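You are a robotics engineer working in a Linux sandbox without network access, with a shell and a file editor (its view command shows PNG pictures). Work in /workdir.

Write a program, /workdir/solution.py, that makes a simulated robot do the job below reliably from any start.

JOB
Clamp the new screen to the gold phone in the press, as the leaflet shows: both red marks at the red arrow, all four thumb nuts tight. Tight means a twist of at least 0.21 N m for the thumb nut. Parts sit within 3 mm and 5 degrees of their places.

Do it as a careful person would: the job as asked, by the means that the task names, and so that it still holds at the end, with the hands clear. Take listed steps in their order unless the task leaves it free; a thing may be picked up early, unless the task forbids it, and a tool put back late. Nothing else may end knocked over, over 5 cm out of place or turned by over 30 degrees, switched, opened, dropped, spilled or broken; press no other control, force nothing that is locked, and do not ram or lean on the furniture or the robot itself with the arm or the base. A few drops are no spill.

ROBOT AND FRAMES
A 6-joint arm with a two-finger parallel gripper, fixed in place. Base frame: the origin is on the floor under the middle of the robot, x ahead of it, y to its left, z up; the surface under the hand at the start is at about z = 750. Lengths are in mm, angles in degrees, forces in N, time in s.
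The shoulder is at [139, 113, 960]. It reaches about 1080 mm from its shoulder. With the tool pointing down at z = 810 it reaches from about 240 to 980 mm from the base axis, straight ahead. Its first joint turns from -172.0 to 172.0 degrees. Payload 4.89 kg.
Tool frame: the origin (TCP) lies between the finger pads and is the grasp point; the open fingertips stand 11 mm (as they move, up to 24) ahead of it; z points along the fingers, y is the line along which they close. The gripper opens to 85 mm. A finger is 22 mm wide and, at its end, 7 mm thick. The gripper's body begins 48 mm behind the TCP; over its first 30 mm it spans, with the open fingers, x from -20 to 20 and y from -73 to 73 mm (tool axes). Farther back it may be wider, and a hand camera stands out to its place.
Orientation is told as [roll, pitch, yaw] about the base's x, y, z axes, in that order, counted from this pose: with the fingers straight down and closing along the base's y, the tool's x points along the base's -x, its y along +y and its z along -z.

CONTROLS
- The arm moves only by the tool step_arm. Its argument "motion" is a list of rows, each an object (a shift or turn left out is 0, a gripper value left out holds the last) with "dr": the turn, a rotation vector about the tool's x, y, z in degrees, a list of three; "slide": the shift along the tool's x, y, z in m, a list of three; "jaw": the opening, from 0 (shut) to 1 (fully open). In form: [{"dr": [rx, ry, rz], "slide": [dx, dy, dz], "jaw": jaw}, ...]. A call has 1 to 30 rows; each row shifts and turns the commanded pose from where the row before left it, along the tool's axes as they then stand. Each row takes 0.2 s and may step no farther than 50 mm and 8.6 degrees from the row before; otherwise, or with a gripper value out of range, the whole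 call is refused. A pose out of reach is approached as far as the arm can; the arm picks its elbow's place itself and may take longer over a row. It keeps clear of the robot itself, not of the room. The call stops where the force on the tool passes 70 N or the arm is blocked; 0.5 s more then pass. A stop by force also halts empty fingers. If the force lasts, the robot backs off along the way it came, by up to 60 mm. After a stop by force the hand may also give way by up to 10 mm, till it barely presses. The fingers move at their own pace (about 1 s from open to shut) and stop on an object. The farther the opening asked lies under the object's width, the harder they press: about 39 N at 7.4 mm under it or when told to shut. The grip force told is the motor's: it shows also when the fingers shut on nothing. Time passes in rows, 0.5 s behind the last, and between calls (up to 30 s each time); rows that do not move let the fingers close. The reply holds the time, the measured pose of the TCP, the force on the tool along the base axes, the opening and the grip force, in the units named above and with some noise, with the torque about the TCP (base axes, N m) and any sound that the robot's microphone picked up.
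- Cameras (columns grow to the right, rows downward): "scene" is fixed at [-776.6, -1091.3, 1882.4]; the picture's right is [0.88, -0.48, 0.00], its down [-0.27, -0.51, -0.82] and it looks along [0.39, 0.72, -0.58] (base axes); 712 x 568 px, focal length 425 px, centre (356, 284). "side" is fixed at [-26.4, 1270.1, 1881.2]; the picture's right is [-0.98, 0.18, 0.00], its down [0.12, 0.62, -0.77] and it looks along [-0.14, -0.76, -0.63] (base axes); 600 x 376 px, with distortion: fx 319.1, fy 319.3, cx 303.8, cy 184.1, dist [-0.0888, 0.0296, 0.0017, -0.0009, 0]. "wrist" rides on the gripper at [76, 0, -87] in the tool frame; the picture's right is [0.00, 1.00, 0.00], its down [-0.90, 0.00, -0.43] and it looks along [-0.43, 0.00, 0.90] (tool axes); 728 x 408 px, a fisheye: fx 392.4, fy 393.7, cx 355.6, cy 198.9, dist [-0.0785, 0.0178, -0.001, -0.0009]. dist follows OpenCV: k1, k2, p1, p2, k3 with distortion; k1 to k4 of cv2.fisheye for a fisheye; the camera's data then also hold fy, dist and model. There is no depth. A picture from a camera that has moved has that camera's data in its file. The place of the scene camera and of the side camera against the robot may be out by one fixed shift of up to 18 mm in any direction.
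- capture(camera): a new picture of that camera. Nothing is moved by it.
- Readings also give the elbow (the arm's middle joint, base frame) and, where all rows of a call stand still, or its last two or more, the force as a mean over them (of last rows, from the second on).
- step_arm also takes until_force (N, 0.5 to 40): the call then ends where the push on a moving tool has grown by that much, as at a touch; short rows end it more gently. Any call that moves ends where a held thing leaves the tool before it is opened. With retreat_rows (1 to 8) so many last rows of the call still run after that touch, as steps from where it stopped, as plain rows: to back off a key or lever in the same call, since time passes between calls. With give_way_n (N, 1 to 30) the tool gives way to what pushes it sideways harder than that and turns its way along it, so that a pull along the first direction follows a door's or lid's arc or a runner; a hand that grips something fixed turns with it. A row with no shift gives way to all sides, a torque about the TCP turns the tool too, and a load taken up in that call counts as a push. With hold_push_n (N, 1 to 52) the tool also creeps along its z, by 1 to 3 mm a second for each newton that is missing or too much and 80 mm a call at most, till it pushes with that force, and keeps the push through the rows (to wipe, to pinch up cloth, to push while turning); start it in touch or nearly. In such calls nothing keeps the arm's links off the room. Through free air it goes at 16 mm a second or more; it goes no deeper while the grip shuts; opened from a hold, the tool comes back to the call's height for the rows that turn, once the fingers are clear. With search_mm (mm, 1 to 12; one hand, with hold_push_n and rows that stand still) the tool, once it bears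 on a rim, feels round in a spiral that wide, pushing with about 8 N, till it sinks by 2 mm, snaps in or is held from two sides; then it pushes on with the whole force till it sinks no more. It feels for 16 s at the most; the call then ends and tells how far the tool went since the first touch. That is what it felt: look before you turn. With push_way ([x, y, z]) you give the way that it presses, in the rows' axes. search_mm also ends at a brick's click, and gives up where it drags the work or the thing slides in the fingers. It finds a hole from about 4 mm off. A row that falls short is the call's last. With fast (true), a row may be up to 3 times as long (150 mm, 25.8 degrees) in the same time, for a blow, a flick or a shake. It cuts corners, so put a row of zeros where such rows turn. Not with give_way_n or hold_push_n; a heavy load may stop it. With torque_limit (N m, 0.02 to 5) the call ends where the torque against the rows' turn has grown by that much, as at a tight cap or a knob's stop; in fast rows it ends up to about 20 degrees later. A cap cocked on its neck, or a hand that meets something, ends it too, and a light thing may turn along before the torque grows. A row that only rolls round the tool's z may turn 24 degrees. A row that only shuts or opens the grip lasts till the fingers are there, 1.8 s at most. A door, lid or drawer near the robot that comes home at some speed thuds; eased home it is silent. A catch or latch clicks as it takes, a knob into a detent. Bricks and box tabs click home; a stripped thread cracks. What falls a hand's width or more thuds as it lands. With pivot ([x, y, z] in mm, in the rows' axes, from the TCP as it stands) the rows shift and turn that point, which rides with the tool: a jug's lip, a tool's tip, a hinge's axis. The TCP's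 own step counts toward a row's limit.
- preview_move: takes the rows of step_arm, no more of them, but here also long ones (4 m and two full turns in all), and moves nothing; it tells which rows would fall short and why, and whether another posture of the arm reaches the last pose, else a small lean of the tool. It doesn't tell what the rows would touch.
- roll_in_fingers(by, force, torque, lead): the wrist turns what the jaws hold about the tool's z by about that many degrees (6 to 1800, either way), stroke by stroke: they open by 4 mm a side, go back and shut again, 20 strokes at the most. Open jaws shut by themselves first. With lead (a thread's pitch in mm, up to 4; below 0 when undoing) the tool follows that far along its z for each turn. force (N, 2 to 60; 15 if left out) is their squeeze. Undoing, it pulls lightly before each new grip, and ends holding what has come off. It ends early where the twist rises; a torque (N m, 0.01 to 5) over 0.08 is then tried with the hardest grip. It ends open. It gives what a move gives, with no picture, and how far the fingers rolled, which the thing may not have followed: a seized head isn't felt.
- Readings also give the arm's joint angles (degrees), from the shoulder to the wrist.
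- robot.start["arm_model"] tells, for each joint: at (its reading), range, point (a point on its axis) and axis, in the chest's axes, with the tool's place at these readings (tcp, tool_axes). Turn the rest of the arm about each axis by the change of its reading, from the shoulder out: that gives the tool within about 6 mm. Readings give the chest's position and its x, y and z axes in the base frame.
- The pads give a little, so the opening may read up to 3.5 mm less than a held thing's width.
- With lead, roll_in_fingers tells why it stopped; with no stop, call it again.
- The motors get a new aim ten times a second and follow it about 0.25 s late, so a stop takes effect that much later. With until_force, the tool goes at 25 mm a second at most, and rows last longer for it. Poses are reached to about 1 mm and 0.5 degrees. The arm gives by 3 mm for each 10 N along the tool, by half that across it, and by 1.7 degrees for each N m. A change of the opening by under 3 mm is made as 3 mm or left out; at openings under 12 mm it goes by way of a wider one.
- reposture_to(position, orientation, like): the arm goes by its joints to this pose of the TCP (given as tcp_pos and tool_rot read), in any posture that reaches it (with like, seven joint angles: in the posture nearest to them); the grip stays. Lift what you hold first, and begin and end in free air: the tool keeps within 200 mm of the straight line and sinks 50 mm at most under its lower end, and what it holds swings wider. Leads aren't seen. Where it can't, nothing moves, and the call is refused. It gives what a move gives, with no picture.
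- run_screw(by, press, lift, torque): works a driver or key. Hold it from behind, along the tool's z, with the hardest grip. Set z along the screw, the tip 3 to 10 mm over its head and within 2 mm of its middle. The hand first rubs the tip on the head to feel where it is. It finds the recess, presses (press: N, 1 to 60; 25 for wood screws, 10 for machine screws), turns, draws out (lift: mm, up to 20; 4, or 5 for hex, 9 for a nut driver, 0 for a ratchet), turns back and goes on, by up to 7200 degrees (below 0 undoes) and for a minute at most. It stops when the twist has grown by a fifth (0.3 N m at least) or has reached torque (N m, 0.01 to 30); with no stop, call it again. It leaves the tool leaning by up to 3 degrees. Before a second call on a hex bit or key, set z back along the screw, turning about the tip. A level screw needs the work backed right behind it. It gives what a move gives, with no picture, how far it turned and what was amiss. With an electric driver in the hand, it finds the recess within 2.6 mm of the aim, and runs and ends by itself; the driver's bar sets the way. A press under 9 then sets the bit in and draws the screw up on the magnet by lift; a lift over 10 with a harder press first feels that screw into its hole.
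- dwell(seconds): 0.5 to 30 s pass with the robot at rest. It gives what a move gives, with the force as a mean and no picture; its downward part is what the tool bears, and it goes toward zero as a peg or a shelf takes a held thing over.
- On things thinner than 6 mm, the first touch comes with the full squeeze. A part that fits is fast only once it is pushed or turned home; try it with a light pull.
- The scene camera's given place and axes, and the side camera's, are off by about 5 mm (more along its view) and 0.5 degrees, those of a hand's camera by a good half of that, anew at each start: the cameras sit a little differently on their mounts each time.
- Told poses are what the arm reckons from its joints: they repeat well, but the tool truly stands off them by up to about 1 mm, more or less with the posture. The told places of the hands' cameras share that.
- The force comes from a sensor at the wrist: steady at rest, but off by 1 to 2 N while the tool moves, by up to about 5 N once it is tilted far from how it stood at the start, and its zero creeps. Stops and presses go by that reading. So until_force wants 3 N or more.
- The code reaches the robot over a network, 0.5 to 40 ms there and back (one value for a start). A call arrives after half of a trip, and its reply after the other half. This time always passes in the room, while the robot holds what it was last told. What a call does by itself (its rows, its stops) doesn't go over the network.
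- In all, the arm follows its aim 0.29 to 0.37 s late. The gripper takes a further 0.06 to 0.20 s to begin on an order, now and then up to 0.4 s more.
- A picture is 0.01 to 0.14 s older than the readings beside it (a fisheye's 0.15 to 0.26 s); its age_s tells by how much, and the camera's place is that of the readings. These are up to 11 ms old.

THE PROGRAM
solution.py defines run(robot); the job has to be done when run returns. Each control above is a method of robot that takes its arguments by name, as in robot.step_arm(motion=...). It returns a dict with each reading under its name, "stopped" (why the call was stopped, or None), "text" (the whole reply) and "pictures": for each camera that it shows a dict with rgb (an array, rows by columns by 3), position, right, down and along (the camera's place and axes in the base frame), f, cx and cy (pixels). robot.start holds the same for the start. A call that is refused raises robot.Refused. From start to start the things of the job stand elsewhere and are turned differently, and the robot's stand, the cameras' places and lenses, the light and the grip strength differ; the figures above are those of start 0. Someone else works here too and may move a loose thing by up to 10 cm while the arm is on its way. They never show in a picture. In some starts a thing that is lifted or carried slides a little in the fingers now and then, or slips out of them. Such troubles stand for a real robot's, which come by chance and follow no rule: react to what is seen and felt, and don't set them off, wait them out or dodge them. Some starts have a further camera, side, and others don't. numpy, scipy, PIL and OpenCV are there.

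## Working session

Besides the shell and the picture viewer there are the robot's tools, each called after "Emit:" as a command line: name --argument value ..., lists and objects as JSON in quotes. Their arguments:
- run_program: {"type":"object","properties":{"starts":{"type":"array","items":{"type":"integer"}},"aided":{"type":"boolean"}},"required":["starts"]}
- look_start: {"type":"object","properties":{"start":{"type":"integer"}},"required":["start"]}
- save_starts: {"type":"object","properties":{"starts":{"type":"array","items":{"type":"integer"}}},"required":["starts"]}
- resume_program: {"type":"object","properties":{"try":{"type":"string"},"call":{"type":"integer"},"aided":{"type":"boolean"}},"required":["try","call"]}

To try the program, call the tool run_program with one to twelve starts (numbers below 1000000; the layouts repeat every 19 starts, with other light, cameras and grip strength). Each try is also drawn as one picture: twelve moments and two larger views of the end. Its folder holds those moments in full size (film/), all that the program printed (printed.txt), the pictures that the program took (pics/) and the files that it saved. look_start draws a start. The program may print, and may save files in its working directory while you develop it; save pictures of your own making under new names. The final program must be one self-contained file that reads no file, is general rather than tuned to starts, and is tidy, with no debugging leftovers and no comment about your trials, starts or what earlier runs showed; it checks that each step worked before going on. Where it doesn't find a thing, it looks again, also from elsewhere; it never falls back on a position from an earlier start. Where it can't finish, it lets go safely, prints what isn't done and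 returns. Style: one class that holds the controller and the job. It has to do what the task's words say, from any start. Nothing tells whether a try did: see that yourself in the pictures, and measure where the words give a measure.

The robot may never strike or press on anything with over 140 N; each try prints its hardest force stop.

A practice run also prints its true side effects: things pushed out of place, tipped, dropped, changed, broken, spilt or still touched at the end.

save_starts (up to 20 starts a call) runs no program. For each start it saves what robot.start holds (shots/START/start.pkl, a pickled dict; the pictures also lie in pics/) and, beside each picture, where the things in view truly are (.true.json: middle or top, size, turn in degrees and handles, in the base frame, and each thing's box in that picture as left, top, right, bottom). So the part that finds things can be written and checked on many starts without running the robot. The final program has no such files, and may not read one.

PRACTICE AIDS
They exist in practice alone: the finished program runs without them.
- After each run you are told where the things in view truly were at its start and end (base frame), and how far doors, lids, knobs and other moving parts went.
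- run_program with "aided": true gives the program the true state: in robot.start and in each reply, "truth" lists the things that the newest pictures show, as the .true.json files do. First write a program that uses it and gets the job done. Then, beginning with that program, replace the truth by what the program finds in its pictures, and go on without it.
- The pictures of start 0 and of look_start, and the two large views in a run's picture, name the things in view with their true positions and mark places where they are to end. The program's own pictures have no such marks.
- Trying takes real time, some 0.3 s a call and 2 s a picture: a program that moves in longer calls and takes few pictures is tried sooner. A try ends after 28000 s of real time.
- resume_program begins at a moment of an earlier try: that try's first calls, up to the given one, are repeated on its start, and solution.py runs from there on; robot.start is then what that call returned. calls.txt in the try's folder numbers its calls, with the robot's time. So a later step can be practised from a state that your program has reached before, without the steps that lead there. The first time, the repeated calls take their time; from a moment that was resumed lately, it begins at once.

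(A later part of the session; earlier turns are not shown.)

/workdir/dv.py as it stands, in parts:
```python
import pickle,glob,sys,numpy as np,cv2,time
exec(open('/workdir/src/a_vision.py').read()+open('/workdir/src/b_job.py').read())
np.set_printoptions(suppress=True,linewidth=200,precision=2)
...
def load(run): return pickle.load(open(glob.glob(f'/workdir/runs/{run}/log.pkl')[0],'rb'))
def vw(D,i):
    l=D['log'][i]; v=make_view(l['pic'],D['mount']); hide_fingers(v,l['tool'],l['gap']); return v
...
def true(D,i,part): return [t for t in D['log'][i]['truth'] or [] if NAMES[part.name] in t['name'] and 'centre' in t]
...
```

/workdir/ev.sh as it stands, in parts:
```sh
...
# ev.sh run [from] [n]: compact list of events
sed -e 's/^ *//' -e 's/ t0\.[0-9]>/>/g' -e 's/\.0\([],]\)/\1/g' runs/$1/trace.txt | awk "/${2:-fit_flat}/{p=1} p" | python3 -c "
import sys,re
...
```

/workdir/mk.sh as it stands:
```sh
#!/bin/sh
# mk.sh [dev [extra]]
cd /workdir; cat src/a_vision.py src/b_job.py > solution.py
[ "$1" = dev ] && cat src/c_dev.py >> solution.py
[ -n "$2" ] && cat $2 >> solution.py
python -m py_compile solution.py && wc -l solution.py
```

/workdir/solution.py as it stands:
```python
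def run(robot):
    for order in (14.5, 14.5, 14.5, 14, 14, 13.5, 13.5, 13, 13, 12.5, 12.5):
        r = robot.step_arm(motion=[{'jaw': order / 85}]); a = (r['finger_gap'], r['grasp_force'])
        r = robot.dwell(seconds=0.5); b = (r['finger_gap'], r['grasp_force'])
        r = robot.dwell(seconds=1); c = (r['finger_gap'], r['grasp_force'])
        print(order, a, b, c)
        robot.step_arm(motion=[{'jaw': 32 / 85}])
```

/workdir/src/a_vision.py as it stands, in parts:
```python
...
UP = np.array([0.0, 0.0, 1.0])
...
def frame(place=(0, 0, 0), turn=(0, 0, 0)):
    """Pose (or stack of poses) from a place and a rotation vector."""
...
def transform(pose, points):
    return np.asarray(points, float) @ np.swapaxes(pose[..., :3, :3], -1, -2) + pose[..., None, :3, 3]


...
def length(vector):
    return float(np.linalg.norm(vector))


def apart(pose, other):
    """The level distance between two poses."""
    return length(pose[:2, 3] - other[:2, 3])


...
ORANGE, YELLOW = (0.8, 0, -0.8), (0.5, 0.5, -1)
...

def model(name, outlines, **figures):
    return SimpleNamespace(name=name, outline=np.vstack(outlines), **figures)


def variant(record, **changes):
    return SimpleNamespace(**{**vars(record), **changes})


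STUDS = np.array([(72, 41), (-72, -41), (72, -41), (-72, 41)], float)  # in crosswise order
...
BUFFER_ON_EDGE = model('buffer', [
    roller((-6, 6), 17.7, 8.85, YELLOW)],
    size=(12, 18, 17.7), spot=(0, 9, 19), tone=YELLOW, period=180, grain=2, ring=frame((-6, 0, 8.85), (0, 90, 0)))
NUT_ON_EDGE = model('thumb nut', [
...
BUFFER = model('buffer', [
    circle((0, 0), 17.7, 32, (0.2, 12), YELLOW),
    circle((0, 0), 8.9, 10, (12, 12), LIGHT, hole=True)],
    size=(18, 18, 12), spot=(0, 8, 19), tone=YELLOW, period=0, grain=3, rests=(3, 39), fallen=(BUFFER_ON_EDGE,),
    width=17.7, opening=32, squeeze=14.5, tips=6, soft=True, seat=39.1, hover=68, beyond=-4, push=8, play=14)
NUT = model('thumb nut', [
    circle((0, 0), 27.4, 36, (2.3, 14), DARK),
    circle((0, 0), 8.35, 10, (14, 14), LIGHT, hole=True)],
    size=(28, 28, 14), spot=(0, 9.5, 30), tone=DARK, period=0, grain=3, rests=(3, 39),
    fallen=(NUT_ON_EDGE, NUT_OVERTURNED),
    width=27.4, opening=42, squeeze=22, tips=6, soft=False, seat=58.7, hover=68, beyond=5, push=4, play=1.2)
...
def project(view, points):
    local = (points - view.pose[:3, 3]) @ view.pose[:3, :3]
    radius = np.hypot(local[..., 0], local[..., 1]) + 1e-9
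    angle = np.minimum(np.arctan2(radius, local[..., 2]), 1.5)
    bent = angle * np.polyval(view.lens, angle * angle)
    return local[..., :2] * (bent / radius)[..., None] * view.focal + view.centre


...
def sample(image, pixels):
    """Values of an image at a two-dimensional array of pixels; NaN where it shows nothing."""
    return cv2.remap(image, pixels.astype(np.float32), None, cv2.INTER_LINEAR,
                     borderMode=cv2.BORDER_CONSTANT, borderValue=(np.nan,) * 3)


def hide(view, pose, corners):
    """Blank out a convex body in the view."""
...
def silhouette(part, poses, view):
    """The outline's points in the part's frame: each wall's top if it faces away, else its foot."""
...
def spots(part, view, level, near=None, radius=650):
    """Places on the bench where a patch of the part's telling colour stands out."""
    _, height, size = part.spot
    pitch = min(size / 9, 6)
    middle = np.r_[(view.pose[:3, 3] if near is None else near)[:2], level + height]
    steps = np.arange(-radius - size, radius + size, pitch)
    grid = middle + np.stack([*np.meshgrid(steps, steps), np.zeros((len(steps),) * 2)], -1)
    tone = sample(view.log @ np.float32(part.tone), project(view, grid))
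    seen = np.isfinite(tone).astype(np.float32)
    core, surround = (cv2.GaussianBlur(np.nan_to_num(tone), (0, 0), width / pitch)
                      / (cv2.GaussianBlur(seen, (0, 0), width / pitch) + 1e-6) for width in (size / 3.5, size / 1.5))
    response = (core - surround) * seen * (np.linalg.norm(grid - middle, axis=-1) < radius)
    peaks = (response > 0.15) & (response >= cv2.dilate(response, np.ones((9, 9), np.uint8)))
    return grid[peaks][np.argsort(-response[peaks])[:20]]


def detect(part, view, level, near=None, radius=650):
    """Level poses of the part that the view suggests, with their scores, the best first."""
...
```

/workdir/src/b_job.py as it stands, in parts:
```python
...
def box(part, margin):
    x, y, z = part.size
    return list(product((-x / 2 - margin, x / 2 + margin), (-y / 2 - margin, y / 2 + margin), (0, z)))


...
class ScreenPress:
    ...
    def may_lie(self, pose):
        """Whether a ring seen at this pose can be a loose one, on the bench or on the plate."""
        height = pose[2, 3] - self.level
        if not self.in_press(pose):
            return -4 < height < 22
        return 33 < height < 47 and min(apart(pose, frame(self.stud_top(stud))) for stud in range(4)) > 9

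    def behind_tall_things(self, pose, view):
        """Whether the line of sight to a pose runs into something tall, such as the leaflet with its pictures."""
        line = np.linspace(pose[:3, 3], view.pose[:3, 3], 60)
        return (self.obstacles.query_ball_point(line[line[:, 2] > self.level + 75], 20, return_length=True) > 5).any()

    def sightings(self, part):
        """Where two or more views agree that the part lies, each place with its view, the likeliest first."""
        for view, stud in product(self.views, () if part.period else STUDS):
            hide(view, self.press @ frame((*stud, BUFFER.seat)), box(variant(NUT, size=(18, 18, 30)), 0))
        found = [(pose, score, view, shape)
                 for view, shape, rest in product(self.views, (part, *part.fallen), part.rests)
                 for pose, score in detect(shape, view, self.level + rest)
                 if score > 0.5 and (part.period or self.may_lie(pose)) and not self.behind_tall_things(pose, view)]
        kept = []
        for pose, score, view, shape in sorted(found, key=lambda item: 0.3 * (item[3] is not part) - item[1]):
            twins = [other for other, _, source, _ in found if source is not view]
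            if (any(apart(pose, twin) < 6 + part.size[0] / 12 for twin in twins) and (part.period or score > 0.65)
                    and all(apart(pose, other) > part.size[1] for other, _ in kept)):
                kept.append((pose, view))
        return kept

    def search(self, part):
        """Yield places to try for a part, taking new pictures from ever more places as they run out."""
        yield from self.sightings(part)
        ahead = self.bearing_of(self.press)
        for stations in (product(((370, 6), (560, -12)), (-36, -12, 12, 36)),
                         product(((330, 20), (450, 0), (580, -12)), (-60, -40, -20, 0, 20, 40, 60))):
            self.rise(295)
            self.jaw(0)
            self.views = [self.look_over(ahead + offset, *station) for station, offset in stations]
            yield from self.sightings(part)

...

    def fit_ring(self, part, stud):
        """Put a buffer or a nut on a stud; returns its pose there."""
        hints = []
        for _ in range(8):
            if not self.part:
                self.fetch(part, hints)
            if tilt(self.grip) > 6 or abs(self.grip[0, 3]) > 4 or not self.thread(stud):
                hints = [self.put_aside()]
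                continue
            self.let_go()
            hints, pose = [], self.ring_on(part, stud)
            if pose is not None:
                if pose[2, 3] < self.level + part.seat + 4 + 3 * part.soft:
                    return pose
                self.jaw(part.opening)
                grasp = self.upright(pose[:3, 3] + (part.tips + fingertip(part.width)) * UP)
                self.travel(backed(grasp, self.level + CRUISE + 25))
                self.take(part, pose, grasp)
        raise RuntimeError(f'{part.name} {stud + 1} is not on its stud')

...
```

```bash
cd /workdir; cat > t17.py <<'E'
from dv import *
for run,ids in (('030_start10',range(1,13)),('030_start13',range(132,144)),('029_start7',range(75,93)),('029_start3',range(1,13)),('029_start9',range(1,13))):
    D=load(run); good=[];bad=[]
    for i in ids:
        v=vw(D,i)
        for shape,rest in product((BUFFER,BUFFER_ON_EDGE),(3,39)):
            for pose,score in detect(shape,v,D['level']+rest):
                if score<0.6: continue
                P,N=silhouette(shape,pose,v); tone=np.nanmedian((sample(v.log,project(v,transform(pose,P-2*N))[None])[0]@np.array(YELLOW)))
                ok=any(length(pose[:2,3]-t['centre'][:2])<40 for t in true(D,i,BUFFER))
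                (good if ok else bad).append(round(float(tone),2))
    print(run,'good',np.percentile(good,[0,10,50,100]),'bad',sorted(bad)[-14:],len(bad))
E
python t17.py
```

```text
030_start10 good [0.57 0.81 1.06 1.4 ] bad [0.98, 1.0, 1.0, 1.0, 1.0, 1.01, 1.02, 1.02, 1.04, 1.05, 1.06, 1.07, 1.08, 1.14] 61
030_start13 good [0.23 0.6  0.91 1.19] bad [1.15, 1.16, 1.18, 1.18, 1.19, 1.22, 1.28, 1.33, 1.37, 1.37, 1.6, 1.64, 1.69, 1.72] 50
029_start7 good [0.56 0.69 0.92 1.2 ] bad [1.4, 1.41, 1.44, 1.46, 1.5, 1.51, 1.53, 1.53, 1.57, 1.58, 1.78, 1.91, 1.91, 1.97] 76
029_start3 good [0.68 0.82 1.08 1.48] bad [0.94, 0.95, 0.96, 1.0, 1.08, 1.1, 1.14, 1.17, 1.23, 1.31, 1.35, 1.37, 1.59, 1.69] 46
029_start9 good [0.7  0.85 1.07 1.43] bad [-0.01, 0.38, 0.6, 0.76, 0.77, 0.89, 0.91, 1.0, 1.08, 1.16, 1.18, 1.22, 1.24, 1.29] 42
```

```bash
cd /workdir; cat > t17.py <<'E'
from dv import *
G=np.array([(x,y,0) for x in range(-8,9,2) for y in range(-8,9,2) if x*x+y*y<66],float)
for run,ids in (('030_start10',range(1,13)),('030_start13',range(132,144)),('029_start7',range(75,93)),('029_start3',range(1,13)),('029_start9',range(1,13)),('029_start4',range(103,121)),('029_start5',range(1,13))):
    D=load(run); good=[];bad={}
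    for i in ids:
        v=vw(D,i)
        for shape,rest in product((BUFFER,BUFFER_ON_EDGE),(3,39)):
            for pose,score in detect(shape,v,D['level']+rest):
                if score<0.65: continue
                c=sample(v.log,project(v,pose[:3,3]+G+9*UP)[None])[0]; t=np.nan_to_num(c@np.array(YELLOW)); k=t.argmax()
                ok=any(length(pose[:2,3]-t['centre'][:2])<25 for t in true(D,i,BUFFER))
                if ok: good.append((t[k],c[k,0]-c[k,1]))
                elif t[k]>0.85 and rest==3: bad[tuple((pose[:2,3]/30).round().astype(int)*30)]=(round(float(t[k]),1),round(float(c[k,0]-c[k,1]),2),round(float(score),2))
    good=np.array(good)
    print(run,'good',np.percentile(good[:,0],[0,10,50,100]),np.percentile(good[:,1],[0,50,100]),'bad',' '.join('%d,%d:%s'%(*k,v) for k,v in bad.items()))
E
python t17.py
```

```text
030_start10 good [1.36 1.54 1.8  2.1 ] [0.17 0.23 0.28] bad 510,630:(1.3, 0.35, 0.65) 930,-60:(1.1, 0.51, 0.67) 930,0:(1.1, 0.51, 0.66) 1020,-390:(1.2, 0.2, 0.66) 990,-390:(1.2, 0.2, 0.76) 1050,-300:(1.2, 0.19, 0.67) 1020,-300:(1.2, 0.19, 0.79) 1050,-270:(1.2, 0.19, 0.75) 1080,-210:(1.2, 0.2, 0.66)
030_start13 good [1.15 1.28 1.54 1.96] [0.17 0.2  0.24] bad 600,-330:(2.0, 0.21, 0.87) 570,-360:(1.8, 0.21, 0.86) 750,-300:(1.8, 0.22, 0.72) 390,600:(1.6, 0.1, 0.71) 750,-270:(1.8, 0.2, 0.84) 720,-360:(1.9, 0.23, 0.72) 720,-300:(1.9, 0.2, 0.87) 720,-390:(1.9, 0.22, 0.84) 360,630:(2.0, 0.15, 0.66) 1080,-510:(1.2, 0.22, 0.71) 960,-270:(1.1, 0.54, 0.69)
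029_start7 good [1.14 1.28 1.87 2.22] [0.17 0.24 0.31] bad 600,-300:(1.2, 0.19, 0.79) 750,-300:(2.0, 0.25, 0.85) 750,-210:(2.0, 0.26, 0.83) 750,-240:(1.9, 0.26, 0.69) 750,-330:(2.1, 0.26, 0.79) 570,-330:(2.1, 0.25, 0.76) 750,-180:(2.1, 0.24, 0.77) 750,-270:(2.1, 0.24, 0.76) 720,-240:(1.4, 0.18, 0.71) 720,-330:(2.0, 0.24, 0.73) 600,-270:(2.0, 0.25, 0.87) 780,-270:(1.8, 0.25, 0.7) 570,-300:(1.2, 0.18, 0.71) 480,600:(1.9, 0.78, 0.67) 300,780:(2.1, 0.55, 0.67) 390,630:(1.8, 0.13, 0.72) 390,690:(2.3, 0.18, 0.69) 510,600:(1.9, 0.8, 0.76) 360,690:(2.4, 0.21, 0.69) 1050,-420:(1.3, 0.27, 0.78) 990,-180:(1.3, 0.56, 0.69) 930,-90:(1.3, 0.57, 0.65) 780,510:(1.1, 0.61, 0.66)
029_start3 good [1.61 1.7  1.83 2.1 ] [0.19 0.26 0.34] bad 420,540:(1.6, 0.06, 0.7) 570,480:(1.6, 0.9, 0.76)
029_start9 good [1.47 1.69 1.81 2.14] [0.17 0.23 0.29] bad -540,330:(1.6, 0.02, 0.68)
029_start4 good [1.03 1.05 1.39 1.93] [0.18 0.21 0.25] bad 540,-270:(1.4, 0.2, 0.94) 510,-300:(1.8, 0.24, 0.88) 690,-300:(1.3, 0.18, 0.65) 540,-240:(1.7, 0.23, 0.87) 570,-330:(1.5, 0.2, 0.74) 540,-360:(1.1, 0.17, 0.67) 420,540:(1.8, 0.76, 0.69) 660,-270:(1.6, 0.27, 0.7) 480,540:(1.7, 0.79, 0.67) 330,630:(2.0, 0.15, 0.67) 600,-450:(1.2, 0.33, 0.66) 330,600:(1.6, 0.12, 0.72) 300,630:(2.0, 0.17, 0.66) 300,690:(1.4, 0.5, 0.65) 990,-600:(1.2, 0.24, 0.76) 900,-360:(1.2, 0.56, 0.71) 990,180:(1.1, 0.25, 0.66)
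029_start5 good [1.47 1.56 1.78 1.95] [0.2  0.24 0.28] bad 390,690:(1.5, 0.05, 0.68)
```

```bash
cd /workdir; python - <<'E'
s=open('src/a_vision.py').read()
def rep(a,b,n=1):
    global s
    assert s.count(a)==n,(a,s.count(a)); s=s.replace(a,b)
rep("""def model(name, outlines, **figures):
    return SimpleNamespace(name=name, outline=np.vstack(outlines), **figures)
""","""def model(name, outlines, vivid=-np.inf, **figures):
    \"\"\"A part; it is sought by a spot (x, z, size) of its telling tone, which is at least so vivid.\"\"\"
    return SimpleNamespace(name=name, outline=np.vstack(outlines), vivid=vivid, **figures)
""")
rep("""    size=(12, 18, 17.7), spot=(0, 9, 19), tone=YELLOW, period=180, grain=2, ring=frame((-6, 0, 8.85), (0, 90, 0)))""",
"""    size=(12, 18, 17.7), spot=(0, 9, 19), tone=YELLOW, vivid=0.95, period=180, grain=2,
    ring=frame((-6, 0, 8.85), (0, 90, 0)))""")
rep("""    size=(18, 18, 12), spot=(0, 8, 19), tone=YELLOW, period=0, grain=3, rests=(3, 39), fallen=(BUFFER_ON_EDGE,),
""","""    size=(18, 18, 12), spot=(0, 8, 19), tone=YELLOW, vivid=0.8, period=0, grain=3, rests=(3, 39),
    fallen=(BUFFER_ON_EDGE,),
""")
rep("""    peaks = (response > 0.15) & (response >= cv2.dilate(response, np.ones((9, 9), np.uint8)))
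""","""    strongest, brightest = (cv2.dilate(image, np.ones((9, 9), np.uint8)) for image in (response, np.nan_to_num(tone)))
    peaks = (response > 0.15) & (response >= strongest) & (brightest > part.vivid)
""")
open('src/a_vision.py','w').write(s)
s=open('src/b_job.py').read()
rep("""            return -4 < height < 22
""","""            return -4 < height < 22 and apart(pose, self.press) < 700
""")
a=s.index("    def sightings"); b=s.index("    def search")
s=s[:a]+'''    def sightings(self, part):
        """Where the views at hand suggest that the part lies, each place with its view, the likeliest first."""
        for view, stud in product(self.views, () if part.period else STUDS):
            hide(view, self.press @ frame((*stud, BUFFER.seat)), box(variant(NUT, size=(18, 18, 30)), 0))
        found = [(pose, score, view, shape is part)
                 for view, shape, rest in product(self.views, (part, *part.fallen), part.rests)
                 for pose, score in detect(shape, view, self.level + rest)
                 if score > 0.5 and (part.period or self.may_lie(pose)) and not self.behind_tall_things(pose, view)]
        ranked, kept = [], []
        for pose, score, view, upright in found:
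            twice = any(source is not view and apart(pose, twin) < 7 for twin, _, source, _ in found)
            if part.period or (score > 0.65 if twice else score > 0.7 and upright):
                ranked.append((pose, view, score + 0.2 * twice + 0.4 * upright))
        for pose, view, _ in sorted(ranked, key=lambda item: -item[2]):
            if all(apart(pose, other) > part.size[1] for other, _ in kept):
                kept.append((pose, view))
        return kept

'''+s[b:]
open('src/b_job.py','w').write(s)
E
python - <<'E'
import json,glob,numpy as np
for d in sorted(glob.glob('/workdir/shots/*')):
    T={}
    for f in glob.glob(d+'/pics/*.true.json')+glob.glob(d+'/*.true.json'):
        j=json.load(open(f)); j=j if isinstance(j,list) else j.get('things',j)
        for t in j:
            c=t.get('centre') or t.get('middle')
            if c: T[(t['name'],tuple(c))]=c
    P=[c for (n,_),c in T.items() if n=='press base']
    if P: print(d[-3:],int(max(np.hypot(c[0]-P[0][0],c[1]-P[0][1]) for (n,_),c in T.items() if 'buffer' in n or 'nut' in n)),end='; ')
E
time python t16.py 030 029
```

```text
s/0 411; s/1 355; /10 355; /11 398; /12 385; /13 433; /14 407; /15 401; /16 566; /17 391; /18 358; s/2 383; s/3 414; s/4 360; s/5 331; s/6 447; s/7 345; s/8 479; s/9 404; 030_start10 #83-88 buffer + MISS(608.0, -196.0) z786.0 t90
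030_start10 #83-88 thumb nut ++++
030_start10 #134-137 buffer +
030_start10 #134-137 thumb nut ++++
030_start12 #69-74 buffer ++
030_start12 #69-74 thumb nut ++++
030_start12 #135-140 buffer 
030_start12 #135-140 thumb nut ++
030_start12 #154-159 buffer 
030_start12 #154-159 thumb nut + FALSE[ 663. -289.  753.] 
030_start12 #166-171 buffer 
030_start12 #166-171 thumb nut +
030_start13 #74-79 buffer + MISS(561.0, -292.0) z759.0 t90
030_start13 #74-79 thumb nut ++++
030_start13 #97-102 buffer + MISS(561.0, -292.0) z759.0 t90
030_start13 #97-102 thumb nut ++++
030_start13 #123-128 buffer  MISS(561.0, -292.0) z759.0 t90
030_start13 #123-128 thumb nut ++++
030_start13 #132-143 buffer  MISS(561.0, -292.0) z759.0 t90
030_start13 #132-143 thumb nut ++++
030_start14 #79-84 buffer ++
030_start14 #79-84 thumb nut ++++
030_start14 #103-108 buffer +
030_start14 #103-108 thumb nut ++++
030_start14 #127-132 buffer +
030_start14 #127-132 thumb nut ++++
030_start14 #175-180 buffer 
030_start14 #175-180 thumb nut ++
030_start14 #204-215 buffer  FALSE[ 628. -475.  753.] 
030_start14 #204-215 thumb nut ++

029_start3 #1-12 thumb nut ++++ FALSE[ 610. -494.  753.] 
029_start4 #103-120 buffer 
029_start4 #103-120 thumb nut +


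029_start7 #1-12 buffer ++++ FALSE[ 673. -302.  788.] 
029_start7 #75-92 buffer +
029_start7 #75-92 thumb nut ++++

029_start9 #1-12 thumb nut ++++ FALSE[481. 568. 752.] 
real	4m24.793s
user	8m16.085s
sys	0m16.994s
```

```bash
cd /workdir; ./mk.sh dev
```

```text
1322 solution.py
```

Emit:
run_program --starts '[15,17,10,13,20,21,30,35]' --aided true

```text
start 15: the program ran to its end; ended at 1789 s after 1366 calls; force stops 0; side effects: none; picture: runs/033_start15/film.png
truly, at the start (base frame, mm): press base middle [678.0, -187.0, 781.0], turned -92.0 degrees; gold phone body middle [620.0, -62.0, 770.0], turned -78.0 degrees; new screen middle [601.0, 26.0, 767.0], turned -78.0 degrees; orange foam pad middle [733.0, 8.0, 770.0], turned 12.0 degrees; blue pressure plate middle [649.0, -351.0, 764.0], turned -89.0 degrees; yellow buffer middle [775.0, -367.0, 756.0], turned 73.0 degrees; yellow buffer middle [576.0, -443.0, 762.0], turned -170.0 degrees; yellow buffer middle [548.0, -220.0, 756.0], turned -86.0 degrees; yellow buffer middle [515.0, -301.0, 756.0], turned 46.0 degrees; thumb nut middle [495.0, -544.0, 757.0], turned -15.0 degrees; thumb nut middle [589.0, -508.0, 763.0], turned 50.0 degrees; thumb nut middle [686.0, -521.0, 763.0], turned 31.0 degrees; thumb nut middle [801.0, -525.0, 757.0], turned -61.0 degrees
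truly, at the end (base frame, mm): press base middle [677.0, -187.0, 781.0], turned -92.0 degrees; gold phone body middle [677.0, -187.0, 770.0], turned -93.0 degrees; new screen middle [677.0, -186.0, 774.0], turned -93.0 degrees; orange foam pad middle [677.0, -187.0, 779.0], turned 87.0 degrees; blue pressure plate middle [677.0, -187.0, 797.0], turned -93.0 degrees; yellow buffer middle [748.0, -230.0, 795.0], turned -170.0 degrees; yellow buffer middle [750.0, -148.0, 795.0], turned -7.0 degrees; thumb nut middle [604.0, -225.0, 809.0], turned 80.0 degrees; thumb nut middle [751.0, -149.0, 809.0], turned -84.0 degrees; thumb nut middle [747.0, -231.0, 809.0], turned 171.0 degrees; thumb nut middle [607.0, -143.0, 809.0], turned -69.0 degrees; ribbed plywood board middle [656.0, -8.0, 758.0], turned -78.0 degrees; press leaflet middle [913.0, -220.0, 883.0], turned -90.0 degrees; plywood peg board middle [656.0, -474.0, 755.0], turned -91.0 degrees; pink cloth middle [545.0, 208.0, 772.0], its own corners [[503.0, 308.0, 751.0], [505.0, 222.0, 751.0], [607.0, 108.0, 751.0], [611.0, 238.0, 751.0]], 24% lying open
END t=1789 real=2125 cpu=116

start 17: the program ran to its end; ended at 1818 s after 1349 calls; force stops 0; side effects: none; picture: runs/033_start17/film.png
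truly, at the start (base frame, mm): press base middle [551.0, -252.0, 781.0], turned -88.0 degrees; gold phone body middle [470.0, -128.0, 770.0], turned -93.0 degrees; new screen middle [475.0, -38.0, 767.0], turned -93.0 degrees; orange foam pad middle [598.0, -89.0, 770.0], turned -3.0 degrees; blue pressure plate middle [558.0, -390.0, 764.0], turned -88.0 degrees; yellow buffer middle [402.0, -299.0, 756.0], turned -18.0 degrees; yellow buffer middle [702.0, -190.0, 756.0], turned 127.0 degrees; yellow buffer middle [772.0, -572.0, 756.0], turned -41.0 degrees; yellow buffer middle [329.0, -574.0, 756.0], turned 155.0 degrees; thumb nut middle [337.0, -519.0, 757.0], turned -98.0 degrees; thumb nut middle [523.0, -554.0, 763.0], turned -90.0 degrees; thumb nut middle [581.0, -469.0, 760.0], turned -68.0 degrees; thumb nut middle [699.0, -493.0, 757.0], turned 46.0 degrees; plywood peg board middle [551.0, -527.0, 755.0], turned -90.0 degrees
truly, at the end (base frame, mm): press base middle [550.0, -251.0, 781.0], turned -89.0 degrees; orange foam pad middle [549.0, -252.0, 779.0], turned 91.0 degrees; blue pressure plate middle [550.0, -252.0, 797.0], turned -89.0 degrees; yellow buffer middle [622.0, -291.0, 795.0], turned -176.0 degrees; yellow buffer middle [621.0, -210.0, 795.0], turned -12.0 degrees; thumb nut middle [477.0, -212.0, 809.0], turned -69.0 degrees; thumb nut middle [621.0, -209.0, 809.0], turned -167.0 degrees; thumb nut middle [622.0, -291.0, 809.0], turned 169.0 degrees; thumb nut middle [478.0, -294.0, 809.0], turned 78.0 degrees; ribbed plywood board middle [520.0, -85.0, 758.0], turned -93.0 degrees; plywood peg board middle [551.0, -527.0, 755.0], turned -90.0 degrees; press leaflet middle [837.0, -295.0, 883.0], turned -90.0 degrees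; pink cloth middle [445.0, 158.0, 772.0], its own corners [[403.0, 258.0, 751.0], [405.0, 172.0, 751.0], [507.0, 58.0, 751.0], [511.0, 187.0, 751.0]], 24% lying open
END t=1818 real=2220 cpu=125

start 10: the program ran to its end; ended at 1716 s after 1291 calls; force stops 0; side effects: none; picture: runs/033_start10/film.png
truly, at the start (base frame, mm): press base middle [570.0, -156.0, 781.0], turned -99.0 degrees; gold phone body middle [473.0, -18.0, 770.0], turned -94.0 degrees; new screen middle [480.0, 71.0, 767.0], turned -94.0 degrees; orange foam pad middle [601.0, 17.0, 770.0], turned -4.0 degrees; blue pressure plate middle [357.0, -232.0, 764.0], turned -176.0 degrees; yellow buffer middle [521.0, -283.0, 756.0], turned -97.0 degrees; yellow buffer middle [444.0, -388.0, 762.0], turned -117.0 degrees; yellow buffer middle [626.0, -378.0, 762.0], turned -167.0 degrees; yellow buffer middle [656.0, -263.0, 756.0], turned -59.0 degrees; thumb nut middle [377.0, -454.0, 757.0], turned -129.0 degrees; thumb nut middle [518.0, -449.0, 763.0], turned -90.0 degrees; thumb nut middle [575.0, -450.0, 763.0], turned -90.0 degrees; thumb nut middle [705.0, -364.0, 757.0], turned -139.0 degrees; ribbed plywood board middle [524.0, 23.0, 758.0], turned -94.0 degrees; plywood peg board middle [547.0, -423.0, 755.0], turned -90.0 degrees; press leaflet middle [832.0, -86.0, 883.0], turned -82.0 degrees
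truly, at the end (base frame, mm): press base middle [568.0, -156.0, 781.0], turned -100.0 degrees; gold phone body middle [569.0, -156.0, 770.0], turned -100.0 degrees; new screen middle [568.0, -157.0, 774.0], turned -100.0 degrees; orange foam pad middle [568.0, -156.0, 779.0], turned 80.0 degrees; blue pressure plate middle [568.0, -156.0, 797.0], turned -100.0 degrees; yellow buffer middle [632.0, -208.0, 795.0], turned 69.0 degrees; yellow buffer middle [504.0, -103.0, 795.0], turned -62.0 degrees; yellow buffer middle [490.0, -184.0, 795.0], turned -92.0 degrees; yellow buffer middle [645.0, -128.0, 795.0], turned -158.0 degrees; thumb nut middle [504.0, -103.0, 809.0], turned -143.0 degrees; thumb nut middle [490.0, -184.0, 809.0], turned -44.0 degrees; thumb nut middle [632.0, -209.0, 809.0], turned 80.0 degrees; thumb nut middle [646.0, -128.0, 809.0], turned 69.0 degrees; ribbed plywood board middle [524.0, 23.0, 758.0], turned -94.0 degrees; press leaflet middle [832.0, -86.0, 883.0], turned -82.0 degrees; plywood peg board middle [547.0, -423.0, 755.0], turned -90.0 degrees
END t=1716 real=2085 cpu=135

start 13: the program ran to its end; ended at 1982 s after 1449 calls; force stops 0; side effects: none; picture: runs/033_start13/film.png
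truly, at the start (base frame, mm): press base middle [635.0, -306.0, 781.0], turned -95.0 degrees; gold phone body middle [536.0, -150.0, 770.0], turned -82.0 degrees; new screen middle [523.0, -61.0, 767.0], turned -82.0 degrees; orange foam pad middle [653.0, -88.0, 770.0], turned 8.0 degrees; blue pressure plate middle [613.0, -437.0, 764.0], turned -90.0 degrees; yellow buffer middle [543.0, -603.0, 762.0], turned -146.0 degrees; yellow buffer middle [446.0, -368.0, 756.0], turned -86.0 degrees; yellow buffer middle [355.0, -471.0, 756.0], turned 108.0 degrees; yellow buffer middle [459.0, -424.0, 756.0], turned 145.0 degrees; thumb nut middle [411.0, -677.0, 757.0], turned -64.0 degrees; thumb nut middle [562.0, -528.0, 763.0], turned 55.0 degrees; thumb nut middle [597.0, -600.0, 763.0], turned -2.0 degrees; thumb nut middle [781.0, -639.0, 757.0], turned -74.0 degrees
truly, at the end (base frame, mm): press base middle [635.0, -305.0, 781.0], turned -95.0 degrees; gold phone body middle [635.0, -305.0, 770.0], turned -95.0 degrees; new screen middle [635.0, -305.0, 774.0], turned -95.0 degrees; orange foam pad middle [634.0, -305.0, 779.0], turned 85.0 degrees; blue pressure plate middle [635.0, -305.0, 797.0], turned -95.0 degrees; yellow buffer middle [566.0, -258.0, 795.0], turned -148.0 degrees; yellow buffer middle [710.0, -272.0, 795.0], turned -175.0 degrees; yellow buffer middle [558.0, -339.0, 795.0], turned -158.0 degrees; yellow buffer middle [702.0, -353.0, 795.0], turned -124.0 degrees; thumb nut middle [710.0, -271.0, 809.0], turned 178.0 degrees; thumb nut middle [703.0, -353.0, 809.0], turned -125.0 degrees; thumb nut middle [559.0, -339.0, 809.0], turned 52.0 degrees; thumb nut middle [567.0, -258.0, 809.0], turned 3.0 degrees; ribbed plywood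 board middle [576.0, -99.0, 758.0], turned -82.0 degrees; press leaflet middle [870.0, -295.0, 883.0], turned -89.0 degrees; plywood peg board middle [601.0, -577.0, 755.0], turned -90.0 degrees
END t=1982 real=2297 cpu=126

start 20: the program ran to its end; ended at 1798 s after 1421 calls; force stops 0; side effects: none; picture: runs/033_start20/film.png
truly, at the start (base frame, mm): press base middle [589.0, -249.0, 781.0], turned -100.0 degrees; gold phone body middle [462.0, -115.0, 770.0], turned -88.0 degrees; new screen middle [459.0, -25.0, 767.0], turned -88.0 degrees; orange foam pad middle [585.0, -65.0, 770.0], turned 2.0 degrees; blue pressure plate middle [558.0, -390.0, 764.0], turned -88.0 degrees; yellow buffer middle [332.0, -495.0, 756.0], turned -39.0 degrees; yellow buffer middle [269.0, -399.0, 756.0], turned -93.0 degrees; yellow buffer middle [547.0, -472.0, 759.0], turned 46.0 degrees; yellow buffer middle [449.0, -251.0, 756.0], turned -124.0 degrees; thumb nut middle [420.0, -396.0, 757.0], turned -110.0 degrees; thumb nut middle [516.0, -555.0, 763.0], turned -90.0 degrees; thumb nut middle [573.0, -555.0, 763.0], turned -90.0 degrees; thumb nut middle [647.0, -553.0, 763.0], turned 24.0 degrees; plywood peg board middle [545.0, -528.0, 755.0], turned -90.0 degrees; ribbed plywood board middle [507.0, -68.0, 758.0], turned -88.0 degrees; sim reader middle [511.0, -641.0, 765.0], turned -92.0 degrees
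truly, at the end (base frame, mm): press base middle [588.0, -249.0, 781.0], turned -101.0 degrees; gold phone body middle [588.0, -249.0, 770.0], turned -101.0 degrees; new screen middle [587.0, -250.0, 774.0], turned -101.0 degrees; orange foam pad middle [588.0, -249.0, 779.0], turned 79.0 degrees; blue pressure plate middle [588.0, -249.0, 797.0], turned -101.0 degrees; yellow buffer middle [526.0, -194.0, 795.0], turned -2.0 degrees; yellow buffer middle [667.0, -222.0, 795.0], turned 48.0 degrees; yellow buffer middle [651.0, -302.0, 795.0], turned -135.0 degrees; yellow buffer middle [509.0, -275.0, 795.0], turned -88.0 degrees; thumb nut middle [525.0, -195.0, 809.0], turned -97.0 degrees; thumb nut middle [509.0, -275.0, 809.0], turned -23.0 degrees; thumb nut middle [651.0, -302.0, 809.0], turned 68.0 degrees; thumb nut middle [666.0, -222.0, 809.0], turned -131.0 degrees; ribbed plywood board middle [507.0, -68.0, 758.0], turned -88.0 degrees; press leaflet middle [813.0, -330.0, 883.0], turned -90.0 degrees; plywood peg board middle [545.0, -529.0, 755.0], turned -90.0 degrees
END t=1798 real=2268 cpu=119

start 21: the program ran to its end; ended at 1830 s after 1354 calls; force stops 0; side effects: none; picture: runs/033_start21/film.png
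truly, at the start (base frame, mm): press base middle [585.0, -72.0, 781.0], turned -2.0 degrees; gold phone body middle [510.0, 114.0, 770.0], turned -95.0 degrees; new screen middle [518.0, 204.0, 767.0], turned -95.0 degrees; orange foam pad middle [638.0, 147.0, 770.0], turned -5.0 degrees; blue pressure plate middle [342.0, -161.0, 764.0], turned 138.0 degrees; yellow buffer middle [436.0, -13.0, 756.0], turned 118.0 degrees; yellow buffer middle [621.0, -311.0, 762.0], turned 97.0 degrees; yellow buffer middle [507.0, -222.0, 756.0], turned 148.0 degrees; yellow buffer middle [662.0, -223.0, 756.0], turned -135.0 degrees; thumb nut middle [460.0, -376.0, 763.0], turned 20.0 degrees; thumb nut middle [533.0, -369.0, 763.0], turned -54.0 degrees; thumb nut middle [580.0, -354.0, 763.0], turned -90.0 degrees; thumb nut middle [697.0, -440.0, 757.0], turned 164.0 degrees; plywood peg board middle [551.0, -327.0, 755.0], turned -90.0 degrees; ribbed plywood board middle [561.0, 155.0, 758.0], turned -95.0 degrees; press leaflet middle [808.0, -20.0, 883.0], turned -88.0 degrees
truly, at the end (base frame, mm): press base middle [584.0, -73.0, 781.0], turned -1.0 degrees; gold phone body middle [584.0, -72.0, 770.0], turned -1.0 degrees; new screen middle [585.0, -73.0, 774.0], turned -1.0 degrees; orange foam pad middle [584.0, -73.0, 779.0], turned 178.0 degrees; blue pressure plate middle [584.0, -73.0, 797.0], turned 179.0 degrees; yellow buffer middle [626.0, -2.0, 795.0], turned 27.0 degrees; yellow buffer middle [623.0, -146.0, 795.0], turned -41.0 degrees; yellow buffer middle [545.0, 0.0, 795.0], turned -171.0 degrees; thumb nut middle [626.0, -1.0, 809.0], turned -74.0 degrees; thumb nut middle [541.0, -144.0, 809.0], turned 52.0 degrees; thumb nut middle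 [623.0, -145.0, 809.0], turned 109.0 degrees; thumb nut middle [544.0, 0.0, 809.0], turned 73.0 degrees; plywood peg board middle [551.0, -327.0, 755.0], turned -90.0 degrees; press leaflet middle [808.0, -20.0, 883.0], turned -88.0 degrees; sim reader middle [511.0, -441.0, 765.0], turned -92.0 degrees; shield can middle [567.0, -443.0, 764.0], turned -92.0 degrees
END t=1830 real=2377 cpu=122

start 30: the program ran to its end; ended at 1791 s after 1320 calls; force stops 0; side effects: none; picture: runs/033_start30/film.png
truly, at the start (base frame, mm): press base middle [573.0, -344.0, 781.0], turned -90.0 degrees; gold phone body middle [482.0, -210.0, 770.0], turned -98.0 degrees; new screen middle [495.0, -121.0, 767.0], turned -98.0 degrees; orange foam pad middle [612.0, -183.0, 770.0], turned -8.0 degrees; blue pressure plate middle [531.0, -475.0, 764.0], turned -88.0 degrees; yellow buffer middle [738.0, -706.0, 756.0], turned -31.0 degrees; yellow buffer middle [391.0, -443.0, 756.0], turned 38.0 degrees; yellow buffer middle [386.0, -643.0, 756.0], turned -67.0 degrees; thumb nut middle [397.0, -535.0, 757.0], turned -15.0 degrees; thumb nut middle [481.0, -593.0, 763.0], turned 145.0 degrees; thumb nut middle [607.0, -582.0, 763.0], turned 52.0 degrees; thumb nut middle [792.0, -557.0, 757.0], turned -115.0 degrees
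truly, at the end (base frame, mm): press base middle [572.0, -344.0, 781.0], turned -91.0 degrees; gold phone body middle [573.0, -344.0, 770.0], turned -91.0 degrees; new screen middle [574.0, -345.0, 774.0], turned -91.0 degrees; orange foam pad middle [572.0, -344.0, 779.0], turned 89.0 degrees; blue pressure plate middle [572.0, -344.0, 797.0], turned -91.0 degrees; yellow buffer middle [643.0, -387.0, 795.0], turned 143.0 degrees; thumb nut middle [500.0, -383.0, 809.0], turned 80.0 degrees; thumb nut middle [645.0, -304.0, 809.0], turned 22.0 degrees; thumb nut middle [644.0, -386.0, 809.0], turned -147.0 degrees; thumb nut middle [501.0, -301.0, 809.0], turned 100.0 degrees; ribbed plywood board middle [535.0, -172.0, 758.0], turned -98.0 degrees; press leaflet middle [841.0, -299.0, 883.0], turned -97.0 degrees; plywood peg board middle [551.0, -627.0, 755.0], turned -90.0 degrees; pink cloth middle [445.0, 58.0, 772.0], its own corners [[403.0, 158.0, 751.0], [405.0, 72.0, 751.0], [507.0, -42.0, 751.0], [511.0, 88.0, 751.0]], 24% lying open
END t=1791 real=2108 cpu=117

start 35: the program ran to its end; ended at 1580 s after 1201 calls; force stops 0; side effects: none; picture: runs/033_start35/film.png
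truly, at the start (base frame, mm): press base middle [398.0, -180.0, 781.0], turned 11.0 degrees; gold phone body middle [577.0, -154.0, 770.0], turned -87.0 degrees; new screen middle [572.0, -64.0, 767.0], turned -87.0 degrees; orange foam pad middle [699.0, -101.0, 770.0], turned 3.0 degrees; blue pressure plate middle [584.0, -315.0, 764.0], turned -148.0 degrees; yellow buffer middle [804.0, -564.0, 756.0], turned -141.0 degrees; yellow buffer middle [403.0, -400.0, 756.0], turned 83.0 degrees; yellow buffer middle [846.0, -527.0, 756.0], turned 77.0 degrees; yellow buffer middle [460.0, -532.0, 756.0], turned -147.0 degrees; thumb nut middle [509.0, -507.0, 764.0], turned -162.0 degrees; thumb nut middle [580.0, -565.0, 763.0], turned -90.0 degrees; thumb nut middle [637.0, -565.0, 763.0], turned -90.0 degrees; thumb nut middle [716.0, -443.0, 757.0], turned -32.0 degrees; ribbed plywood board middle [621.0, -106.0, 758.0], turned -87.0 degrees; press leaflet middle [888.0, -277.0, 883.0], turned -93.0 degrees
truly, at the end (base frame, mm): press base middle [399.0, -181.0, 781.0], turned 10.0 degrees; gold phone body middle [399.0, -181.0, 770.0], turned 11.0 degrees; new screen middle [399.0, -181.0, 774.0], turned 11.0 degrees; orange foam pad middle [399.0, -181.0, 779.0], turned 10.0 degrees; blue pressure plate middle [400.0, -181.0, 797.0], turned -170.0 degrees; yellow buffer middle [372.0, -259.0, 795.0], turned -88.0 degrees; yellow buffer middle [452.0, -245.0, 795.0], turned -111.0 degrees; yellow buffer middle [426.0, -103.0, 795.0], turned 106.0 degrees; yellow buffer middle [346.0, -117.0, 795.0], turned -115.0 degrees; thumb nut middle [426.0, -103.0, 809.0], turned 163.0 degrees; thumb nut middle [452.0, -245.0, 809.0], turned 64.0 degrees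; thumb nut middle [371.0, -259.0, 809.0], turned 16.0 degrees; thumb nut middle [346.0, -117.0, 809.0], turned -54.0 degrees; ribbed plywood board middle [621.0, -106.0, 758.0], turned -87.0 degrees; plywood peg board middle [608.0, -538.0, 755.0], turned -90.0 degrees
END t=1580 real=1883 cpu=115
```

```bash
cd /workdir; cat nud.sh; for s in 15 17 10 13 20 21 30 35; do echo "=== $s"; ./ev.sh 033_start$s | tr '\n' '|' | sed -e 's/fit_flat //g; s/fit_ring //g; s/ t=[0-9]*//g; s/thumb //g' | cut -c1-900; echo; grep -h "^ *ease" runs/033_start$s/trace.txt | sed 's/ *ease (\([0-9]\) \([0-9.]*\) [0-9]* \([0-9]*\)) -> (\(.*\)) /\1:\4/' | tail -12 | tr '\n' ';'; echo; done
```

```text
#!/bin/bash
grep -E '^ *(grip|nudge|ease)' runs/$1/trace.txt | python3 -c "
import sys,re
o=''
for l in sys.stdin:
    l=l.strip()
    if l.startswith(('grip','nudge')):
        T=re.search(r' T (\S+) gap (\S+) (\S+)',l); y=re.search(r'\] y(-?\d+) t',l)
        if l.startswith('grip'): o='f%s y%s:'%(T[3],y and y[1])
        else: o+=' %d'%round(float(T[1])*100)
        last=y and y[1]
    else: print(l[5:],o,'y',last if o else ''); o=''
"
=== 15
|(phone): s1 take DOWN![[678, -186] z[774, 786] y-2 t1] DOWN![[679, -187] z[774, 787] y-2 t2] DOWN![[679, -186] z[775, 788] y-2 t2] aside FPA MOVE!T<618.0 -61.5 797.9 y12.6>stopped in row 3: the held thing left the tool; t TAKE! take DOWN![[679, -186] z[775, 789] y-2 t2] down |(screen): s1 take down |(foam pad): s1 take down |(pressure plate): s1 take search down |(buffer 0): s4 TAKE! appr0 #60 |  fallen None [[638, -476] z[756, 768] y-113 t0] #62 take down take down |(buffer 1): s2 take down |(buffer 2): s1 take down |(buffer 3): s0 s1 take down |(nut 0): s5 take search down |(nut 1): s4 take search down |(nut 2): s3 take down |(nut 3): s2 take aside take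 search down |tighten ||

0:0.38 20.00;1:0.27 10.00;2:0.30 20.00;3:0.36 15.00;0:0.37 0;1:0.33 15.00;2:0.37 0;3:0.37 0;0:0.34 0;1:0.38 0;2:0.42 0;3:0.36 5.00;
=== 17
|(phone): s1 take down |(screen): s1 take down |(foam pad): s1 take down |(pressure plate): s1 take down |(buffer 0): s4 take down |(buffer 1): s3 take down |(buffer 2): s2 take down |(buffer 3): s1 take aside take down |(nut 0): s4 take down |(nut 1): s3 take down |(nut 2): s2 take down |(nut 3): s1 take down |tighten ||

0:0.34 10.00;1:0.33 25.00;2:0.29 12.50;3:0.36 0;0:0.42 7.50;1:0.32 5.00;2:0.34 12.50;3:0.36 0;0:0.42 7.50;1:0.32 7.50;2:0.41 0;3:0.43 0;
=== 10
|(phone): s1 take down |(screen): s1 take down |(foam pad): s1 take down |(pressure plate): s1 take down |(buffer 0): s4 take down |(buffer 1): s3 take down |(buffer 2): s2 take down |(buffer 3): s1 take down |(nut 0): s4 take search down |(nut 1): s3 take search down |(nut 2): s2 take search down |(nut 3): s1 take MOVE!T<456.4 -309.3 860.9 y-55.7>stopped in row 7: the held thing left the tool; on0 s0 s1 MOVE!T<431.3 -353.9 858.2 y-70.1>stopped in row 3: the held thing left the tool; TAKE! take down |tighten ||

0:0.35 12.50;1:0.38 15.00;2:0.34 15.00;3:0.40 25.00;0:0.37 5.00;1:0.34 15.00;2:0.41 0;3:0.45 0;0:0.38 10.00;1:0.28 7.50;2:0.48 0;3:0.54 0;
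=== 13
|(phone): s1 take DOWN![[635, -306] z[776, 786] y-5 t0] down |(screen): s1 take down |(foam pad): s1 TAKE! TAKE! TAKE! s1 take down |(pressure plate): s1 take down |(buffer 0): s4 take down |(buffer 1): s3 take down |(buffer 2): s2 take down take down |(buffer 3): s1 take down |(nut 0): s4 take down |(nut 1): s3 take search down |(nut 2): s2 take MOVE!T<601.3 -444.2 860.6 y-107.8>stopped in row 9: the held thing left the tool FPA on0 s1 take aside MOVE!T<620.8 -430.3 858.1 y-86.9 t14.4>stopped in row 11: the held thing left th take search down |(nut 3): s0 s2 take aside take MOVE!T<612.2 -290.1 864.4 y-34.8>stopped in row 6: the held thing left the tool; on0 s1 appr0 #150 |  fallen None [[559, -341] z[802, 817] y-25 t0] #152 s1 take down |tighten ||

0:0.44 0;1:0.32 0;2:0.18 0;3:0.15 0;0:0.56 0;1:0.34 2.50;2:0.37 7.50;3:0.35 15.00;0:0.57 0;1:0.35 5.00;2:0.38 5.00;3:0.33 5.00;
=== 20
|(phone): s1 take DOWN![[589, -250] z[773, 788] y-11 t3] down |(screen): s1 take down |(foam pad): s1 take down |(pressure plate): s1 take down |(buffer 0): s4 take down take down |(buffer 1): s3 take down |(buffer 2): s2 take down |(buffer 3): s1 take down |(nut 0): s4 take search down |(nut 1): s3 take down |(nut 2): s2 take search down |(nut 3): s1 take search down |tighten ||

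0:0.31 25.00;1:0.29 7.50;2:0.36 0;3:0.38 10.00;0:0.32 37.50;1:0.39 0;2:0.36 5.00;3:0.31 5.00;0:0.37 0;1:0.46 0;2:0.38 2.50;3:0.42 0;
=== 21
|(phone): s1 take down |(screen): s1 TAKE! take down |(foam pad): s1 take down |(pressure plate): s1 take down |(buffer 0): s4 take down |(buffer 1): s3 take down |(buffer 2): s2 take down |(buffer 3): s1 take down |(nut 0): s4 take down |(nut 1): s3 take search down |(nut 2): s2 take search down |(nut 3): s1 take search down |tighten ||

0:0.39 7.50;1:0.37 2.50;2:0.39 10.00;3:0.39 12.50;0:0.32 22.50;1:0.34 12.50;2:0.32 10.00;3:0.40 15.00;0:0.28 5.00;1:0.41 7.50;2:0.46 0;3:0.32 7.50;
=== 30
|(phone): s1 take down |(screen): s1 take down |(foam pad): s1 take down |(pressure plate): s1 take search down |(buffer 0): s4 take down |(buffer 1): s3 take down |(buffer 2): s2 take aside take down |(buffer 3): s1 MOVE!T<780.1 -624.8 864.6 y5.9 t31.4>None take aside take down |(nut 0): s4 take down |(nut 1): s3 take down |(nut 2): s2 take search down |(nut 3): s1 take aside take down |tighten ||

0:0.40 2.50;1:0.38 5.00;2:0.39 20.00;3:0.36 2.50;0:0.37 2.50;1:0.34 0;2:0.37 17.50;3:0.39 5.00;0:0.39 0;1:0.37 5.00;2:0.29 7.50;3:0.36 0;
=== 35
|(phone): s1 take down |(screen): s1 take down |(foam pad): s1 take down |(pressure plate): s1 take search down |(buffer 0): s4 take down |(buffer 1): s3 take down |(buffer 2): s2 take aside take down |(buffer 3): s1 take aside take down |(nut 0): s4 take search down |(nut 1): s3 take search down |(nut 2): s2 take down |(nut 3): s1 take search down |tighten ||

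1:0.21 0;2:0.15 0;3:0.14 0;0:0.12 0;0:0.37 17.50;1:0.33 15.00;2:0.32 20.00;3:0.41 17.50;0:0.36 10.00;1:0.38 0;2:0.45 0;3:0.37 0;
```

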